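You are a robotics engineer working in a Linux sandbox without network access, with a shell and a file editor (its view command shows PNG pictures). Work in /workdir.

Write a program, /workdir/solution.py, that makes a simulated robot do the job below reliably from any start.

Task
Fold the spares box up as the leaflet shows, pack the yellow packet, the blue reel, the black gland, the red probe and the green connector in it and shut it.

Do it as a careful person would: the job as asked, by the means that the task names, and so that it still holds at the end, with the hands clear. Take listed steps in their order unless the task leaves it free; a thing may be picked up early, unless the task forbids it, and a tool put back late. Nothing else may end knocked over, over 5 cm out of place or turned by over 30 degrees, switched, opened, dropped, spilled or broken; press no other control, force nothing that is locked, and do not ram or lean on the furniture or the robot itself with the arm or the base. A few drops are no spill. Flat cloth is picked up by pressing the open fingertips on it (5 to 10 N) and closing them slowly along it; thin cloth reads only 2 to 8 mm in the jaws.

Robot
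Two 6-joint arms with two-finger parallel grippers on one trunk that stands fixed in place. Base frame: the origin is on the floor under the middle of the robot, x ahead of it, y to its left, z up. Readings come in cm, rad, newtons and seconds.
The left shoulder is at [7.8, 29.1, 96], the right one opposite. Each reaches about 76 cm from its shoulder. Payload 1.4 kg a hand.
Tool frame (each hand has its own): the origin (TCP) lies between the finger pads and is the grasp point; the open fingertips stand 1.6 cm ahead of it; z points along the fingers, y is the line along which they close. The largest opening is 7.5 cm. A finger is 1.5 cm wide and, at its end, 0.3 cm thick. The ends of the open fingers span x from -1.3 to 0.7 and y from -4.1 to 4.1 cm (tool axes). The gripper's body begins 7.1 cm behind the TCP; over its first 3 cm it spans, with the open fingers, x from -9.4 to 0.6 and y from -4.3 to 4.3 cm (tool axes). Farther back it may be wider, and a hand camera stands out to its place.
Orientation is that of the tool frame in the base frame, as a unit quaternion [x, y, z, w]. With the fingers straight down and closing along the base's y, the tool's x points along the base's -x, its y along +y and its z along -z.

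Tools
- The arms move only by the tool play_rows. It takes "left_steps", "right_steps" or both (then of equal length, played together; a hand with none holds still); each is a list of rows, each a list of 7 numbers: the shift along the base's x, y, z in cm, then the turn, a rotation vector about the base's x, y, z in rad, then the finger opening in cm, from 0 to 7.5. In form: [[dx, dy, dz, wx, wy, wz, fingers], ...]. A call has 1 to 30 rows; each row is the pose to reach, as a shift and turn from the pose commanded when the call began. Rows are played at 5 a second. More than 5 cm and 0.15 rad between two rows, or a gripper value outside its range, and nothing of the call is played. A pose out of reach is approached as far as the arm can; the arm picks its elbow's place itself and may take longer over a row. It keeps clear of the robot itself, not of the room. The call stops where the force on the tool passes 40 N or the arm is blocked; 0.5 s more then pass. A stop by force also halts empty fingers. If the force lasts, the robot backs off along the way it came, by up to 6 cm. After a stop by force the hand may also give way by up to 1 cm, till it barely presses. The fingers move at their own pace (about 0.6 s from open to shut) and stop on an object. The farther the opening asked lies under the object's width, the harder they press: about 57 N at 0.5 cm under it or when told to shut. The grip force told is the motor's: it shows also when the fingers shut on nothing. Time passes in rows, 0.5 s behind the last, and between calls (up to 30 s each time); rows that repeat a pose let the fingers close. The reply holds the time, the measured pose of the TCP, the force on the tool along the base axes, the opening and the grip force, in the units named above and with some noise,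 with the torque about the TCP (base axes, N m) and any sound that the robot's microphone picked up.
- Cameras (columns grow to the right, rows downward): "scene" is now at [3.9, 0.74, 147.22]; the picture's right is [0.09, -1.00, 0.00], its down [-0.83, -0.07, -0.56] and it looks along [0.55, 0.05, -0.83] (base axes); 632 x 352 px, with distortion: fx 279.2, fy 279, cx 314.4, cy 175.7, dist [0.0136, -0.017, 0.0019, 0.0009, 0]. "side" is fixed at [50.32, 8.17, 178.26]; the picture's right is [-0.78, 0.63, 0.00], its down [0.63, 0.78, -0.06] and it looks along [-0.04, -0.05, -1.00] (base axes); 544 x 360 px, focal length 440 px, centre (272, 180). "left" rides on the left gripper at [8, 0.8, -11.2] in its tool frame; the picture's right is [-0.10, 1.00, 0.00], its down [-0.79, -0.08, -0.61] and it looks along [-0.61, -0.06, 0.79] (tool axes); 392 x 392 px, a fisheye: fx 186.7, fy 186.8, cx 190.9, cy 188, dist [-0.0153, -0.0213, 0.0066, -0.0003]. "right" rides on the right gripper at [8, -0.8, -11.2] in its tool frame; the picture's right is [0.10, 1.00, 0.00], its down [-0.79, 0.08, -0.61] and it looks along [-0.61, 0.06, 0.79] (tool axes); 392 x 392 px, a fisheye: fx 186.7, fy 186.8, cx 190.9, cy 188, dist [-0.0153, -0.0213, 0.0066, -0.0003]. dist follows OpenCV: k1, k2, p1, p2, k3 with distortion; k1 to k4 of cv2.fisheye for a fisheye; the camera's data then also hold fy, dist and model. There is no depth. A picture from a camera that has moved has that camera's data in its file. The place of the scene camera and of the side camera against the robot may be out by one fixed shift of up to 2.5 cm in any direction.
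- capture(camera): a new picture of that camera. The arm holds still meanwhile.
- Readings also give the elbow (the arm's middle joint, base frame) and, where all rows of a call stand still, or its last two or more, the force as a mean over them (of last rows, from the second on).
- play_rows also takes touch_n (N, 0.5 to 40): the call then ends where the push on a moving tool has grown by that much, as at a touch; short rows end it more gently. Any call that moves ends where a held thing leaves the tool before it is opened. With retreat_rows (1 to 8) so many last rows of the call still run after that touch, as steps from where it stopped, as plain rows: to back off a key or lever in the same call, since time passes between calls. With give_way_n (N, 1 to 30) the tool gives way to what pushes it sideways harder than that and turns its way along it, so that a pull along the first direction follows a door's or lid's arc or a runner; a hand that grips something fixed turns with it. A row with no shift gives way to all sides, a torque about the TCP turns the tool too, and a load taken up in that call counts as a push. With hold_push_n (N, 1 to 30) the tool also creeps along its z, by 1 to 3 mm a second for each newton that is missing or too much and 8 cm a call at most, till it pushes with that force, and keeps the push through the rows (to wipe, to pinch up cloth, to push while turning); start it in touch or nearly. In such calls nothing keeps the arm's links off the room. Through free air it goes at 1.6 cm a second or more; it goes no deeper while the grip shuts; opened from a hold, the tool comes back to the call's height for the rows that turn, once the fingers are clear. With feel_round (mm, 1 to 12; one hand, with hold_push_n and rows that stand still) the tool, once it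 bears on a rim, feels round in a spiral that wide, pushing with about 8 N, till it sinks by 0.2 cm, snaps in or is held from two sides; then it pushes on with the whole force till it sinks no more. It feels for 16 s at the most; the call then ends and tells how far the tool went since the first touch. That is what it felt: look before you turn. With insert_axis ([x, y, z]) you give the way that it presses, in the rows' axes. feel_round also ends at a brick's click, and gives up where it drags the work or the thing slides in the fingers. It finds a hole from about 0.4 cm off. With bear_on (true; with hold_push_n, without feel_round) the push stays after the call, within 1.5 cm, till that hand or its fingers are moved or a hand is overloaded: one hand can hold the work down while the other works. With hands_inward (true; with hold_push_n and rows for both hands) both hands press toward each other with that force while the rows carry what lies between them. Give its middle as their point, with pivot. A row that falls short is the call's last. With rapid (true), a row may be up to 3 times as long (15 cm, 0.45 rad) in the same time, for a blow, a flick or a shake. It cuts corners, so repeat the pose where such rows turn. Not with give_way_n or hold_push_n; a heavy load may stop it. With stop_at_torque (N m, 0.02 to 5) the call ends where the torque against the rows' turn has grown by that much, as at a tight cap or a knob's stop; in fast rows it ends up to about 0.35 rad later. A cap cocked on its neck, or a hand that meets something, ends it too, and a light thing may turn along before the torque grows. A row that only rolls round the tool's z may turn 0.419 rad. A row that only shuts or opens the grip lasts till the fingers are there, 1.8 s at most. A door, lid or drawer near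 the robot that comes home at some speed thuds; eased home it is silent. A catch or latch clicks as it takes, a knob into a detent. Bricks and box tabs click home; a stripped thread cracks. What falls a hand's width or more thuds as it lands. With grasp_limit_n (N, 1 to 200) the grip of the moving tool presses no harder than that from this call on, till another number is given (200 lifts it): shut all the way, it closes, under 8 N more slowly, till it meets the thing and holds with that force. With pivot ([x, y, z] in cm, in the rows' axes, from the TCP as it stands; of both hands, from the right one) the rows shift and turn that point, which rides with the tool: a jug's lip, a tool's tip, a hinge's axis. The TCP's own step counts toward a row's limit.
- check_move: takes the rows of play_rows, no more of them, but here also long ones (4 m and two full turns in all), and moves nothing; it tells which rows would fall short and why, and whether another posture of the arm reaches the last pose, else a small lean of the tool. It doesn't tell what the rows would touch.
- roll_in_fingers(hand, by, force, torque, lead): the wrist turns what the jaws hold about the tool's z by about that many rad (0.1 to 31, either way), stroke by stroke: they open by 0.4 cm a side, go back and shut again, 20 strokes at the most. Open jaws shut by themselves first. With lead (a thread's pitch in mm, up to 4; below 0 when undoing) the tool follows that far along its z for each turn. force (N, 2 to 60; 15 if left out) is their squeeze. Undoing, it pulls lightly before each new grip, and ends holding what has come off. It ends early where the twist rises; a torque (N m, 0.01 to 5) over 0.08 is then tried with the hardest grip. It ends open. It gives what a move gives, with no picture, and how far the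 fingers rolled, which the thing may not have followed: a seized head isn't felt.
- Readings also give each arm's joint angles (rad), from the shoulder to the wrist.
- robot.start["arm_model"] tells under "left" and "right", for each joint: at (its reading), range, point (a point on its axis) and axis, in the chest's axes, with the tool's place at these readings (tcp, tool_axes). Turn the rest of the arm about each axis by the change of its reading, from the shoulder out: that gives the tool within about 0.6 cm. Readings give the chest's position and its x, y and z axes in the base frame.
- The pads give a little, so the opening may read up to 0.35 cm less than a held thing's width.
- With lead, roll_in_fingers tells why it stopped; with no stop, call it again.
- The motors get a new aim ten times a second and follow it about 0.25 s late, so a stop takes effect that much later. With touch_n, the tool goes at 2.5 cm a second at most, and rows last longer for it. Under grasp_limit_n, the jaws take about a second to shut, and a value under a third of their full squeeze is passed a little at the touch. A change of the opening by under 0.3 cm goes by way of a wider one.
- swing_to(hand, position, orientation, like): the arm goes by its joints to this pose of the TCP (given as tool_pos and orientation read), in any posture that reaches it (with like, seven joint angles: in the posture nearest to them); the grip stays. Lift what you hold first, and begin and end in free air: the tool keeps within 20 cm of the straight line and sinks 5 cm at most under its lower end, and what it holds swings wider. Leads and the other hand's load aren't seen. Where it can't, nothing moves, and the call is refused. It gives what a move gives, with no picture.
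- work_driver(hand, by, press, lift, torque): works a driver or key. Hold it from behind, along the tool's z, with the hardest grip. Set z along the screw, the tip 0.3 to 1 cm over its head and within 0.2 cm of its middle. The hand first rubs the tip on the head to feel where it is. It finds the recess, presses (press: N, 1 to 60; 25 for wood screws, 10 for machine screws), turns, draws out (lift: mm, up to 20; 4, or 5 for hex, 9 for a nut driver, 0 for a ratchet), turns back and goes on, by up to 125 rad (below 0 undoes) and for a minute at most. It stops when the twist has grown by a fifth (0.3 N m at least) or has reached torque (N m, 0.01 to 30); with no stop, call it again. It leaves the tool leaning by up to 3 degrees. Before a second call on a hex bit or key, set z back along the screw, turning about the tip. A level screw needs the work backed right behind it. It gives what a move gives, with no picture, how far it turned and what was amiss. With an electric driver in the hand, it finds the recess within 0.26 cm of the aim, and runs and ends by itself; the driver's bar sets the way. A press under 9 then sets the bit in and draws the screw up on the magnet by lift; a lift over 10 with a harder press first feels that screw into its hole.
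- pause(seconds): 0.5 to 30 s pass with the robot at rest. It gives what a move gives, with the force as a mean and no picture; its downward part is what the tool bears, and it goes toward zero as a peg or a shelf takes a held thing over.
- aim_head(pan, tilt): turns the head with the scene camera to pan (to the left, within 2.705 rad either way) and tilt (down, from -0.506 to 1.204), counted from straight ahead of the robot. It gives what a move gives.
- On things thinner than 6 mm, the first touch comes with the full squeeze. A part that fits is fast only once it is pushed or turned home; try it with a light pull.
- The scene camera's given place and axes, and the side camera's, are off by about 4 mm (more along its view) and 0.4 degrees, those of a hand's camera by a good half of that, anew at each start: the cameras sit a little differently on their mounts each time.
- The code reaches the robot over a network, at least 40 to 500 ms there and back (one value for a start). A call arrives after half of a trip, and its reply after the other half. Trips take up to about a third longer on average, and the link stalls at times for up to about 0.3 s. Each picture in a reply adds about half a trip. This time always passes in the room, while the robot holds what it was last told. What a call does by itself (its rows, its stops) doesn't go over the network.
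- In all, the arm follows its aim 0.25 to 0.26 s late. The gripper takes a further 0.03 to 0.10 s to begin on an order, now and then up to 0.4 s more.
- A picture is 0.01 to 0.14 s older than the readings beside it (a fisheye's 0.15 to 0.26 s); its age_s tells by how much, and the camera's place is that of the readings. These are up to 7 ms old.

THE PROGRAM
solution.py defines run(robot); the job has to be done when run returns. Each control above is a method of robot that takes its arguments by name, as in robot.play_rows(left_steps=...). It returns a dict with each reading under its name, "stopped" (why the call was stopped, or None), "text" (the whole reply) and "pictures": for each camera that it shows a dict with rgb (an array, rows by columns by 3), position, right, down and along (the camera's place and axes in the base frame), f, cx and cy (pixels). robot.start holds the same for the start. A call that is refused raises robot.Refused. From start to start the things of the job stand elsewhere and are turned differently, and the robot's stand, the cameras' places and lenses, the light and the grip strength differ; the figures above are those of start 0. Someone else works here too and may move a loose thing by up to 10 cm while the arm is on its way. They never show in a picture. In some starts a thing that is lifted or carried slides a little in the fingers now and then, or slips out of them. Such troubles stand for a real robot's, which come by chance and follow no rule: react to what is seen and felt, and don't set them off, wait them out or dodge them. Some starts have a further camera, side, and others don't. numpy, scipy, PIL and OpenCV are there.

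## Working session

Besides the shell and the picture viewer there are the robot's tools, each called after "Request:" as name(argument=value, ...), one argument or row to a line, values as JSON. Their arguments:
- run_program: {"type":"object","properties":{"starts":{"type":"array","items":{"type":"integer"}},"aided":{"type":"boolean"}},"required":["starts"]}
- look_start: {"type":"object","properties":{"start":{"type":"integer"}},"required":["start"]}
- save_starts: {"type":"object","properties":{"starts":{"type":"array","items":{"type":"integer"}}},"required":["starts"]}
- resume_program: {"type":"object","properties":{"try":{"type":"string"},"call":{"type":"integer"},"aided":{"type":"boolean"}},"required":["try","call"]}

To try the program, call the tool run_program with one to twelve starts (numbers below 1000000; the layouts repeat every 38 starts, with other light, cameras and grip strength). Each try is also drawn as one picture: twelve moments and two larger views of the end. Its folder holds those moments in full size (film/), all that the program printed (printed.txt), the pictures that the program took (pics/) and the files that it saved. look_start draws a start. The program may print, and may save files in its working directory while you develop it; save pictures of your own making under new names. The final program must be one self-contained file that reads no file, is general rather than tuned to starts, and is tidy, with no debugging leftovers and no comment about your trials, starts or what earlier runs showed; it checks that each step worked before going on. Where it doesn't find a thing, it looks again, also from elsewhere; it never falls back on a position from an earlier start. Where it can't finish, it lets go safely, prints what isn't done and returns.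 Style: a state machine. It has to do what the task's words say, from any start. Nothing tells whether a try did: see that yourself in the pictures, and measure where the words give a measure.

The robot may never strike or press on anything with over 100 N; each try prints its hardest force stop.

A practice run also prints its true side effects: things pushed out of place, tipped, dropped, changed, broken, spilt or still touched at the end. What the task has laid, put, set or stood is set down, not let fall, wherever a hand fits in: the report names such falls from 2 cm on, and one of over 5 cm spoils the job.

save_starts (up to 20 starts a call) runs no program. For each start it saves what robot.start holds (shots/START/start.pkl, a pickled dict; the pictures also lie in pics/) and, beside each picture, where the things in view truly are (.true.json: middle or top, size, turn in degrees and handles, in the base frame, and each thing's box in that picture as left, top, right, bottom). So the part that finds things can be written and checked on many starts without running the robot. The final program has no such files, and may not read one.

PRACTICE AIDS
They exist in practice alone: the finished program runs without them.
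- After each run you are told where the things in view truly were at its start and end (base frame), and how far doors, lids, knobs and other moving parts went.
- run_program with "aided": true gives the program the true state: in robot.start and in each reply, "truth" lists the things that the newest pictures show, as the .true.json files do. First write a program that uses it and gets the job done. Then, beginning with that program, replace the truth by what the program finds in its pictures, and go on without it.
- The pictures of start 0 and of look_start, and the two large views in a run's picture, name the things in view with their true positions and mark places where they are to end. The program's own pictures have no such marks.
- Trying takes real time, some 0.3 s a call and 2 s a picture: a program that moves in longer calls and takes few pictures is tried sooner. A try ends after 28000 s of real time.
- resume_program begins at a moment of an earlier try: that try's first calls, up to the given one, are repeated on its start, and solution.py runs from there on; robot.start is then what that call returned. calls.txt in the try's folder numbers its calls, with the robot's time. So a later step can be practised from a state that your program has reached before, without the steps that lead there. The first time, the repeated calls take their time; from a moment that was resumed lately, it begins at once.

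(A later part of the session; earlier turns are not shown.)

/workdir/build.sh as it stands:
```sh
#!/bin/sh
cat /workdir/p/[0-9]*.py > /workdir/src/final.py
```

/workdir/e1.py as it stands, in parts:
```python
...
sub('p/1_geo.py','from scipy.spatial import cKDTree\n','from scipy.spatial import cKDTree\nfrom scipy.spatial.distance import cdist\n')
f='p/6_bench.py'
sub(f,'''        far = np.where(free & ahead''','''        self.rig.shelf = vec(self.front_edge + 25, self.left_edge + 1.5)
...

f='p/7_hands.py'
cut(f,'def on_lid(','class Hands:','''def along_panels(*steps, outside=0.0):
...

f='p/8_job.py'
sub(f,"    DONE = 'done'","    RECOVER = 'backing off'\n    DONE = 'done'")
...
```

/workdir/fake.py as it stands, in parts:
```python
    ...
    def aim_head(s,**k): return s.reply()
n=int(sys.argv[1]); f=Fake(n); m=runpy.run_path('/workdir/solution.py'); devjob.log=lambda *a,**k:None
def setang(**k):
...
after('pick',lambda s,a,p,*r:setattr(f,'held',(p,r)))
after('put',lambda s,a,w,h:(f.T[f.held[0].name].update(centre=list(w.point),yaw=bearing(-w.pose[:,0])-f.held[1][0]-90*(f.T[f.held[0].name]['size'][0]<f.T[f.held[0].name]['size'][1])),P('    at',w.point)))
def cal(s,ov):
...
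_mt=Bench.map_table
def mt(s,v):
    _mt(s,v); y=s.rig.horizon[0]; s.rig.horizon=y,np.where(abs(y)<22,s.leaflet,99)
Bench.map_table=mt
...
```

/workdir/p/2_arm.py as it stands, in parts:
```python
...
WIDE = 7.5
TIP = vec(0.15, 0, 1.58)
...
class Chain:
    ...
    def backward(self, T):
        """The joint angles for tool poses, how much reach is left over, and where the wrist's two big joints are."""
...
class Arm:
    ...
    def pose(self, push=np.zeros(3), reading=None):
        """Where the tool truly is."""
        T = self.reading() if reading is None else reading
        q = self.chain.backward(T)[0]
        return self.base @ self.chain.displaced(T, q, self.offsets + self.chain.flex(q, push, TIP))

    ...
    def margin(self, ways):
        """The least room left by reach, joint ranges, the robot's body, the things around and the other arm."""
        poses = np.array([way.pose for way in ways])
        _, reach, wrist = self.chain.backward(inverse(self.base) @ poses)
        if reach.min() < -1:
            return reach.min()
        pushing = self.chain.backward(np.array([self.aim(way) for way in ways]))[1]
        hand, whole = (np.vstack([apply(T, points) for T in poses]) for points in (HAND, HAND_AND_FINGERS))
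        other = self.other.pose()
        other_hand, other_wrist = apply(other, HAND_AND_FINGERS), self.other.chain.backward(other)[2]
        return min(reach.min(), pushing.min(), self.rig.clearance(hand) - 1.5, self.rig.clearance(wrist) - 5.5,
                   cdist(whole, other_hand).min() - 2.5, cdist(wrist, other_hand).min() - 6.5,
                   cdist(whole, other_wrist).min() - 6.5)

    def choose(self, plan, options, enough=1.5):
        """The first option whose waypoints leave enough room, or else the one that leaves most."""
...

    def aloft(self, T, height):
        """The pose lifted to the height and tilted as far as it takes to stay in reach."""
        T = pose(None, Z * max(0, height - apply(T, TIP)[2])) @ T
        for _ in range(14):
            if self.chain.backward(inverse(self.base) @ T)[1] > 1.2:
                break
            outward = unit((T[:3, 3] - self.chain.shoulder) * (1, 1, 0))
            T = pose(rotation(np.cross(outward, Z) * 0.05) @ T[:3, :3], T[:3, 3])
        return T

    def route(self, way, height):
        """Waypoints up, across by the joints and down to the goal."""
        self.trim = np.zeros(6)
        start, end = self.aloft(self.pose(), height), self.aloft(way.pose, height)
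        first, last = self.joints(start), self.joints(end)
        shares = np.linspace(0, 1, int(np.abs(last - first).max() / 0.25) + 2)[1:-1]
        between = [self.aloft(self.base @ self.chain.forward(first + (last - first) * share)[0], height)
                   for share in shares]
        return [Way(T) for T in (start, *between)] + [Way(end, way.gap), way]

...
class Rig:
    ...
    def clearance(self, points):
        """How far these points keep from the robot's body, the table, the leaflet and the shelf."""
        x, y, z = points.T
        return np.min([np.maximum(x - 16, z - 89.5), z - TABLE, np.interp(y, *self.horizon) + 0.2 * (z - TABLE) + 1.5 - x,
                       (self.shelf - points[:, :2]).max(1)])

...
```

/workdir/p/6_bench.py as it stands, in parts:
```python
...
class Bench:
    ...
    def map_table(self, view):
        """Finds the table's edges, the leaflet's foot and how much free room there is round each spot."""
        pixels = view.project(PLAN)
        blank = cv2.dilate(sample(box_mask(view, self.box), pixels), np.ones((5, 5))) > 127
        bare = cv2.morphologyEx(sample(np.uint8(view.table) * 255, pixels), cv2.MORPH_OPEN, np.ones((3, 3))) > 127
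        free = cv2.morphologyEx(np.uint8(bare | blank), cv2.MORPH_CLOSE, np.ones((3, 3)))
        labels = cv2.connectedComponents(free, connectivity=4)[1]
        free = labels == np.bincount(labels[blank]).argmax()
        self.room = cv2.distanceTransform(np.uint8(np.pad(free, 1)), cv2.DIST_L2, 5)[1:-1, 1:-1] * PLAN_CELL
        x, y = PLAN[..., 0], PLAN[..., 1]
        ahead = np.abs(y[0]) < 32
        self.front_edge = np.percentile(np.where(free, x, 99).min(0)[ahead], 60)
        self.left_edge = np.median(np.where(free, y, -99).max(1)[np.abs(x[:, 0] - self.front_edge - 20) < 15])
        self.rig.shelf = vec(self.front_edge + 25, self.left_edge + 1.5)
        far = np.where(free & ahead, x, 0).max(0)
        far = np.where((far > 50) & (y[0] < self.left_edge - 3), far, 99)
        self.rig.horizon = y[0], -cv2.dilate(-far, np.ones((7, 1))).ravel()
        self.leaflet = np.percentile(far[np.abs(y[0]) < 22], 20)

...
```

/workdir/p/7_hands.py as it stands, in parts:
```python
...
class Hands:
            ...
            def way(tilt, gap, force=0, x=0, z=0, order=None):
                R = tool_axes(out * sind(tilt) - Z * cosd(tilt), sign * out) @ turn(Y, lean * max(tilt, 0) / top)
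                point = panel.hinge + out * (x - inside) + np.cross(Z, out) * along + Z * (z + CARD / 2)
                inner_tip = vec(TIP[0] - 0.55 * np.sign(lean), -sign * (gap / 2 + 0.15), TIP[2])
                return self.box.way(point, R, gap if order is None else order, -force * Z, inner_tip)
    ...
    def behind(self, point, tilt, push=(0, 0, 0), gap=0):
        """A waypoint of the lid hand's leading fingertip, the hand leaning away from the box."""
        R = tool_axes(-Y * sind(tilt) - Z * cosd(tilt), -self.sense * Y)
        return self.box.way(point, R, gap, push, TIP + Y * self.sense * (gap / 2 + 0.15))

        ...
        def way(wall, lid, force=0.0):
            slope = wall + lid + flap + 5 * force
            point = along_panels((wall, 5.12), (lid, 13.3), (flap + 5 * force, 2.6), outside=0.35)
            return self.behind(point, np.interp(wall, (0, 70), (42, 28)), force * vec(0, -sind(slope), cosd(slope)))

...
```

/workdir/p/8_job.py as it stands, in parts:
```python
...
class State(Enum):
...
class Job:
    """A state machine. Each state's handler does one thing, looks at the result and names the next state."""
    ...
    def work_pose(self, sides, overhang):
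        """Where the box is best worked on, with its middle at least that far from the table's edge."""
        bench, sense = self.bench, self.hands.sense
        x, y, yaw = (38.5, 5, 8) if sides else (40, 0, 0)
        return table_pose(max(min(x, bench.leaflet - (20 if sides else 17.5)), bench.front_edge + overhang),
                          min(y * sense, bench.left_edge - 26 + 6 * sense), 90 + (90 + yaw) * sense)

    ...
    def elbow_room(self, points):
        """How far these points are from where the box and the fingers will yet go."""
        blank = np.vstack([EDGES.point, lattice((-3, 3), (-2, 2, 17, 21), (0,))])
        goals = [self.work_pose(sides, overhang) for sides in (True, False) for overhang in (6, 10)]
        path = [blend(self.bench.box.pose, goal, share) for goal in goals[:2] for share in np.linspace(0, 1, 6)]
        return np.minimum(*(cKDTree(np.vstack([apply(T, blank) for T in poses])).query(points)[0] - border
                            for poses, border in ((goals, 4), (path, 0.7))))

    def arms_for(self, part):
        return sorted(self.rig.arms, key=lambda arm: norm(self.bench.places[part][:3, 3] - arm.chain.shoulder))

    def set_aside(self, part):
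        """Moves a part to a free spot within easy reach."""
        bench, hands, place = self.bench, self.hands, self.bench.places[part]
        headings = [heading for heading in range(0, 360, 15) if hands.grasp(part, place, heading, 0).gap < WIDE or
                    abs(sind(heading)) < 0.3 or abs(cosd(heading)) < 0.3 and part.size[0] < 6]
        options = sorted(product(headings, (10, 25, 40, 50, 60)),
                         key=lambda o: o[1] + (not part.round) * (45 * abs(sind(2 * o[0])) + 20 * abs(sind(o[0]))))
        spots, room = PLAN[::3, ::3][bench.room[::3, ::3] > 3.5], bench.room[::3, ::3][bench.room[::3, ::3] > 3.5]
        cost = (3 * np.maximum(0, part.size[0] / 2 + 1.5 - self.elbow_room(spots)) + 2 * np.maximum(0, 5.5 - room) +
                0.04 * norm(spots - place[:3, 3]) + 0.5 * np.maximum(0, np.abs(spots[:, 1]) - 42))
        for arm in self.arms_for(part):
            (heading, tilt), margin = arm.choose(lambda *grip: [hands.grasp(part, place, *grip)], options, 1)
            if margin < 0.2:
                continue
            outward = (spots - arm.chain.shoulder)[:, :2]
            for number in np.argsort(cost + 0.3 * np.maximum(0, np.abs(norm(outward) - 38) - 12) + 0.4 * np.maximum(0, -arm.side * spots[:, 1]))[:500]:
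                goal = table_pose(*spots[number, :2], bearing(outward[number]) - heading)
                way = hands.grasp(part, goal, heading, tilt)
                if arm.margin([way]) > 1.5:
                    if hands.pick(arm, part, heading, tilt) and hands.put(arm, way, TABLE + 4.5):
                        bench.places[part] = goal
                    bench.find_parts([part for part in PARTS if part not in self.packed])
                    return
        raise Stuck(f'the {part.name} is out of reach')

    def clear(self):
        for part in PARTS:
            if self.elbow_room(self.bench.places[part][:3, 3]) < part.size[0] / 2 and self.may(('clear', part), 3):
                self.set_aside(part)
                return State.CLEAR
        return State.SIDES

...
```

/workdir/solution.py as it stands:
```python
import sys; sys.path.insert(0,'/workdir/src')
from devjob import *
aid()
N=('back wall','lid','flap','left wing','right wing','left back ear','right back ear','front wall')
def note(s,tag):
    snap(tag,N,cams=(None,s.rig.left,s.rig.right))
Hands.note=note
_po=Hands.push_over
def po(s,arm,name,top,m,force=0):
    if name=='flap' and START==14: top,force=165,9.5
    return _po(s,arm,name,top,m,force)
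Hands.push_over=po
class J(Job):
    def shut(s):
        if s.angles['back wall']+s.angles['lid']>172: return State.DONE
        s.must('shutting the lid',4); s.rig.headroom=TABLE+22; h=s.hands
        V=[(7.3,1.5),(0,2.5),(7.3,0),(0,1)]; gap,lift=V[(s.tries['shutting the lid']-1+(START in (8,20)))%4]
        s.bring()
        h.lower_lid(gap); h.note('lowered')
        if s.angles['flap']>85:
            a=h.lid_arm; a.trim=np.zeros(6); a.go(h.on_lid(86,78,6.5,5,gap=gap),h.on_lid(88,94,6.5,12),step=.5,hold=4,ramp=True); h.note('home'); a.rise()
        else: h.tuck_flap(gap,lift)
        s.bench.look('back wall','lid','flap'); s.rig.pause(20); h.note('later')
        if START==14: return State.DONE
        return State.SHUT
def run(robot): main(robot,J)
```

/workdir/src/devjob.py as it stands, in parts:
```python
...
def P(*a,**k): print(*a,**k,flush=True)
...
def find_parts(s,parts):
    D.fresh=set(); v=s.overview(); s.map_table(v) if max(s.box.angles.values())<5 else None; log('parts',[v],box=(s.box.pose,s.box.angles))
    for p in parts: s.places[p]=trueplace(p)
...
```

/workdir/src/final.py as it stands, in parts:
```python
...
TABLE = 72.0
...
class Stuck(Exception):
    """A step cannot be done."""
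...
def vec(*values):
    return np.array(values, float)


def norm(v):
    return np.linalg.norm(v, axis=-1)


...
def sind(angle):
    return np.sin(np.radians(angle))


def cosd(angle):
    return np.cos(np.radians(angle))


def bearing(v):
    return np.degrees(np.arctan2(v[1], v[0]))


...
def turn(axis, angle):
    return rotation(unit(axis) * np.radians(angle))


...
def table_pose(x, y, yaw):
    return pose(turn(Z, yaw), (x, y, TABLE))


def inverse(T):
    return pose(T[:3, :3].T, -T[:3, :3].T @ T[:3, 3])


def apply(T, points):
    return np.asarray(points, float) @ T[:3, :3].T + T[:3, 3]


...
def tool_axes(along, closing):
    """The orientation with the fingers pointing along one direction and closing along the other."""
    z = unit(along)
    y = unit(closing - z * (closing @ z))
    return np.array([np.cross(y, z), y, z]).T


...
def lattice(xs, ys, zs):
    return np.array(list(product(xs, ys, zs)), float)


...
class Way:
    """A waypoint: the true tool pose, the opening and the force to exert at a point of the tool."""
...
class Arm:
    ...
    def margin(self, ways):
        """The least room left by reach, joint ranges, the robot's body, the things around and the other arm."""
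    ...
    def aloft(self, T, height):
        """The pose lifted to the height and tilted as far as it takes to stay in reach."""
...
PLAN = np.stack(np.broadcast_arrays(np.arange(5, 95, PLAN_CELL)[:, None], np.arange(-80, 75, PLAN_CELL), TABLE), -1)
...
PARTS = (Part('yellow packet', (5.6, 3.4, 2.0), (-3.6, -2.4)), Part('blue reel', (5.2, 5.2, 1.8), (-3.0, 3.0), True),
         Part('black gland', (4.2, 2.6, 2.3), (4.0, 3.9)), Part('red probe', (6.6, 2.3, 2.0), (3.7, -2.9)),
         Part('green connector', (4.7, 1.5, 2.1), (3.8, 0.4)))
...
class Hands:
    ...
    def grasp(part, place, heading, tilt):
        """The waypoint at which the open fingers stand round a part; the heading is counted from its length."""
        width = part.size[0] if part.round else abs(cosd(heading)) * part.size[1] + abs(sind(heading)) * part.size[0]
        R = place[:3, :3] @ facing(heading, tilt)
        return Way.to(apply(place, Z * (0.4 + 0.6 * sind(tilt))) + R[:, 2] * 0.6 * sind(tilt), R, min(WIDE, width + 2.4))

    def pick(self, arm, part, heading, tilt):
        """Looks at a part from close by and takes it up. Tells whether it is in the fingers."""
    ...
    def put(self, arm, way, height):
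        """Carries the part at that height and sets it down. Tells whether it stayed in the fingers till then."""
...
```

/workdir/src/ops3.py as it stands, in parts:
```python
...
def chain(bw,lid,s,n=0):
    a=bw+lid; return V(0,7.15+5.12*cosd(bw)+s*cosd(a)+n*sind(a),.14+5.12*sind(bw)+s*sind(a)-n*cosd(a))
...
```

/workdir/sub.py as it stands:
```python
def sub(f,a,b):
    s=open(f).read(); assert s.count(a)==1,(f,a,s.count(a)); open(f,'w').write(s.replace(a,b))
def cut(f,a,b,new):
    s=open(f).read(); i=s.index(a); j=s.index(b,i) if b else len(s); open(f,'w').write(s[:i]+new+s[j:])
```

```bash
cd /workdir && python3 - <<'E'
from sub import *
sub('p/7_hands.py',"R = tool_axes(-Y * sind(tilt) - Z * cosd(tilt), -self.sense * Y)\n","R = tool_axes(-Y * sind(tilt) - Z * cosd(tilt), -self.sense * Y) @ turn(Y, -18)\n")
sub('p/6_bench.py',"vec(self.front_edge + 25, self.left_edge + 1.5)","vec(self.front_edge + 24, self.left_edge + 1)")
sub('p/8_job.py',"if arm.margin([way]) > 1.5:","if arm.margin([way]) > 1.5 and arm.margin([Way(arm.aloft(way.pose, self.rig.headroom))]) > 0.5:")
sub('p/8_job.py',"min(y * sense, bench.left_edge - 26 + 6 * sense)","min(y * sense, bench.left_edge - 29 + 9 * sense)")
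E
./build.sh; (python3 fake.py 15 > /tmp/f15 &) ; python3 fake.py 20 > /tmp/f20; sleep 5; for s in 15 20; do grep . /tmp/f$s | grep "margin\|END\|STUCK\|Error\|<.* -\|<.* 0\.\|  at" | cut -c1-130 | uniq | head -50; done
```

```text
    at [56.  29.5 72.4]
      margin left -1.4 ['set_aside', 'find_parts', 'overview', 'travel']
    at [56.  29.5 72.4]
      margin left -1.4 ['set_aside', 'find_parts', 'overview', 'travel']
    at [56.  29.5 72.4]
      margin left -1.4 ['set_aside', 'find_parts', 'overview', 'travel']
   <right (-1, 10, -4) 2.3>
   <right (-1, 0, -4) 3.0>
   <right (1, -10, 4) 2.4>
   <right (1, -20, 0) 3.4>
   <right (0, 18, -120) 3.3>
   <left (30, -3, 90, 0) 3.9>
      margin left 0.3 ['pinch_up']
      margin right 0.0 ['run', 'wings', 'rise']
      margin left -0.5 ['push_over', 'travel', 'travel']
      margin right 0.0 ['run', 'wings', 'rise']
      margin left -0.4 ['wings', 'look', 'watch', 'travel']
   <left (25, 15, -90) 2.5>
      margin right -1.0 ['run', 'wings', 'rise']
      margin left -0.6 ['pick', 'travel', 'travel']
    at [43.7 -4.9 72.7]
    at [43.   0.4 72.7]
      margin left -0.6 ['pick', 'travel', 'travel']
    at [36.1  1.4 72.7]
    at [36.4 -5.4 72.7]
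    at [36.3 -2.1 72.7]
END sim 1120 real 29 cpu 30 
    at [54.5 25.  72.4]
      margin left -2.1 ['set_aside', 'find_parts', 'overview', 'travel']
    at [54.5 25.  72.4]
      margin left -2.1 ['set_aside', 'find_parts', 'overview', 'travel']
   <left (-1, -10, -4) 2.4>
   <left (-1, -20, 0) 3.4>
      margin left -0.8 ['push_over', 'travel', 'travel']
      margin left 0.3 ['sides', 'look', 'watch', 'travel']
   <right (0, 18, -90) 1.6>
      margin right 0.3 ['pinch_up']
      margin left -0.6 ['run', 'wings', 'rise']
      margin left -1.7 ['run', 'wings', 'rise']
   <left (0, 36) -7.2>
   <right (180, 36) -14.2>
   <left (15, 60) -1.4>
   <right (105, 60) -4.0>
STUCK the yellow packet is out of reach
END sim 863 real 24 cpu 24 
```

```bash
cd /workdir && cat > e1.py <<'E'
from sub import *
f='p/2_arm.py'
cut(f,'    def aloft(','    def route(','''    def aloft(self, T, height):
        """The pose lifted to the height and tilted as far as it takes to stay in reach and keep the wrist clear."""
        position = T[:3, 3] + Z * max(0, height - apply(T, TIP)[2])
        axis = np.cross(position - self.chain.shoulder, Z)
        poses = np.array([pose(turn(axis, angle) @ T[:3, :3], position) for angle in range(0, 42, 3)])
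        _, reach, wrist = self.chain.backward(inverse(self.base) @ poses)
        return poses[np.argmax(np.minimum(np.minimum(reach, 1.2), self.rig.clearance(wrist).reshape(2, -1).min(0) - 5))]

''')
sub(f,"self.rig.clearance(hand) - 1.5, self.rig.clearance(wrist) - 5.5,","self.rig.clearance(hand).min() - 1.5, self.rig.clearance(wrist).min() - 5.5,\n                  ")
sub(f,"(self.shelf - points[:, :2]).max(1)])","(self.shelf - points[:, :2]).max(1)], 0)")
f='p/8_job.py'
cut(f,'    def set_aside(','    def clear(','''    def free_spots(self, part, arm):
        """Spots on the table for a part, the best first: out of the box's way, uncrowded and in easy reach."""
        spots, room = PLAN[::3, ::3], self.bench.room[::3, ::3]
        spots, room = spots[room > 3.5], room[room > 3.5]
        cost = (3 * np.maximum(0, part.size[0] / 2 + 1.5 - self.elbow_room(spots)) + 2 * np.maximum(0, 5.5 - room) +
                0.04 * norm(spots - self.bench.places[part][:3, 3]) + 0.5 * np.maximum(0, np.abs(spots[:, 1]) - 42) +
                0.3 * np.maximum(0, np.abs(norm((spots - arm.chain.shoulder)[:, :2]) - 38) - 12) +
                0.4 * np.maximum(0, -arm.side * spots[:, 1]))
        return spots[np.argsort(cost)[:400]]

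    def set_aside(self, part):
        """Moves a part to a free spot from which it can be packed."""
        bench, hands, place = self.bench, self.hands, self.bench.places[part]
        headings = [heading for heading in range(0, 360, 15) if hands.grasp(part, place, heading, 0).gap < WIDE or
                    abs(sind(heading)) < 0.3 or abs(cosd(heading)) < 0.3 and part.size[0] < 6]
        options = sorted(product(headings, (10, 25, 40, 50, 60)),
                         key=lambda o: o[1] + (not part.round) * (45 * abs(sind(2 * o[0])) + 20 * abs(sind(o[0]))))
        for arm in self.arms_for(part):
            (heading, tilt), margin = arm.choose(lambda *grip: [hands.grasp(part, place, *grip)], options, 1)
            if margin < 0.2:
                continue
            for spot, skew in product(self.free_spots(part, arm), (0, 35, -35, 70, -70)):
                goal = table_pose(*spot[:2], bearing(spot - arm.chain.shoulder) - heading + skew)
                way = hands.grasp(part, goal, heading, tilt)
                if arm.margin([way]) > 1.5 and any(arm.margin([hands.grasp(part, goal, end, 18)]) > 1.5 for end in (0, 180)):
                    if hands.pick(arm, part, heading, tilt) and hands.put(arm, way, TABLE + 4.5):
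                        bench.places[part] = goal
                    bench.find_parts([part for part in PARTS if part not in self.packed])
                    return
        raise Stuck(f'the {part.name} is out of reach')

''')
sub('fake.py',"(f.T[f.held[0].name].update(","(s.bench.room.__imul__(norm(PLAN-w.point)>7),f.T[f.held[0].name].update(")
sub('fake.py',"    _mt(s,v); y=","    if s.room is not None: return\n    _mt(s,v); y=")
E
python3 e1.py; ./build.sh; (python3 fake.py 15 > /tmp/f15 &) ; python3 fake.py 20 > /tmp/f20; sleep 5; for s in 15 20; do grep . /tmp/f$s | grep "margin\|END\|STUCK\|Error\|<.* -[0-9.]*>\|<.* 0\.\|  at\|pick" | cut -c1-130 | uniq | head -50; done
```

```text
pick left yellow packet 180 10
    at [57.5 28.  72.4]
      margin left -0.4 ['set_aside', 'find_parts', 'overview', 'travel']
pick left blue reel 0 10
    at [29.  31.  72.4]
pick left blue reel 0 10
    at [36.5 31.  72.4]
pick left blue reel 0 10
    at [33.5 -0.5 72.4]
pick left black gland 0 10
    at [45.5 -2.  72.4]
pick right black gland 0 10
    at [ 36.5 -30.5  72.4]
      margin left 0.3 ['pinch_up']
      margin right 0.0 ['run', 'wings', 'rise']
      margin right -1.0 ['run', 'wings', 'rise']
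pick left yellow packet 180 18
    at [43.7 -4.9 72.7]
pick right blue reel 0 18
    at [43.   0.6 72.7]
pick right black gland 0 18
    at [36.1  1.4 72.7]
pick right red probe 0 18
    at [36.4 -5.4 72.7]
pick right green connector 0 18
    at [36.3 -2.1 72.7]
pick left blue reel 75 10
    at [33.5 28.  72.4]
pick left blue reel 0 10
    at [54.5 25.  72.4]
      margin left -1.2 ['set_aside', 'find_parts', 'overview', 'travel']
pick left black gland 180 10
    at [41.  28.  72.4]
pick left black gland 180 10
    at [39.5  1.  72.4]
pick left black gland 180 10
    at [41.  10.  72.4]
      margin right 0.3 ['pinch_up']
      margin left -0.6 ['run', 'wings', 'rise']
      margin left -1.7 ['run', 'wings', 'rise']
   <left (0, 36) -7.2>
   <right (180, 36) -14.2>
   <left (15, 60) -1.4>
   <right (105, 60) -4.0>
STUCK the yellow packet is out of reach
END sim 937 real 26 cpu 27 
```

```bash
cd /workdir && python3 - <<'E'
from sub import *
sub('solution.py',"class J(Job):\n","""class J(Job):
    def pack(s):
        try: return Job.pack(s)
        except Stuck as e:
            P('SKIP',e); s.packed.add(next(p for p in PARTS if p not in s.packed)); return State.PACK
""")
sub('p/8_job.py',"lattice((-3, 3), (-2, 2, 17, 21), (0,))","lattice((-6, -2, 2, 6), (-4, 0, 4, 16, 19, 22), (0,))")
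E
./build.sh; python3 fake.py 20 | grep . | tail -3
```

```text
     home BW=35 LID=8 FL=53 LW=88 RW=88 LBE=92 RBE=92 FW=90 @40.0,0.0,180 t0 gap 1.00 f0 [0.6, 0.2, 0.4] [0.4, 0.2, 0.6]
     later BW=90 LID=90 FL=53 LW=88 RW=88 LBE=92 RBE=92 FW=90 @40.0,0.0,180 t0 gap 1.00 f0 [0.6, 0.2, 0.4] [0.4, 0.2, 0.6]
END sim 1139 real 32 cpu 32 
```

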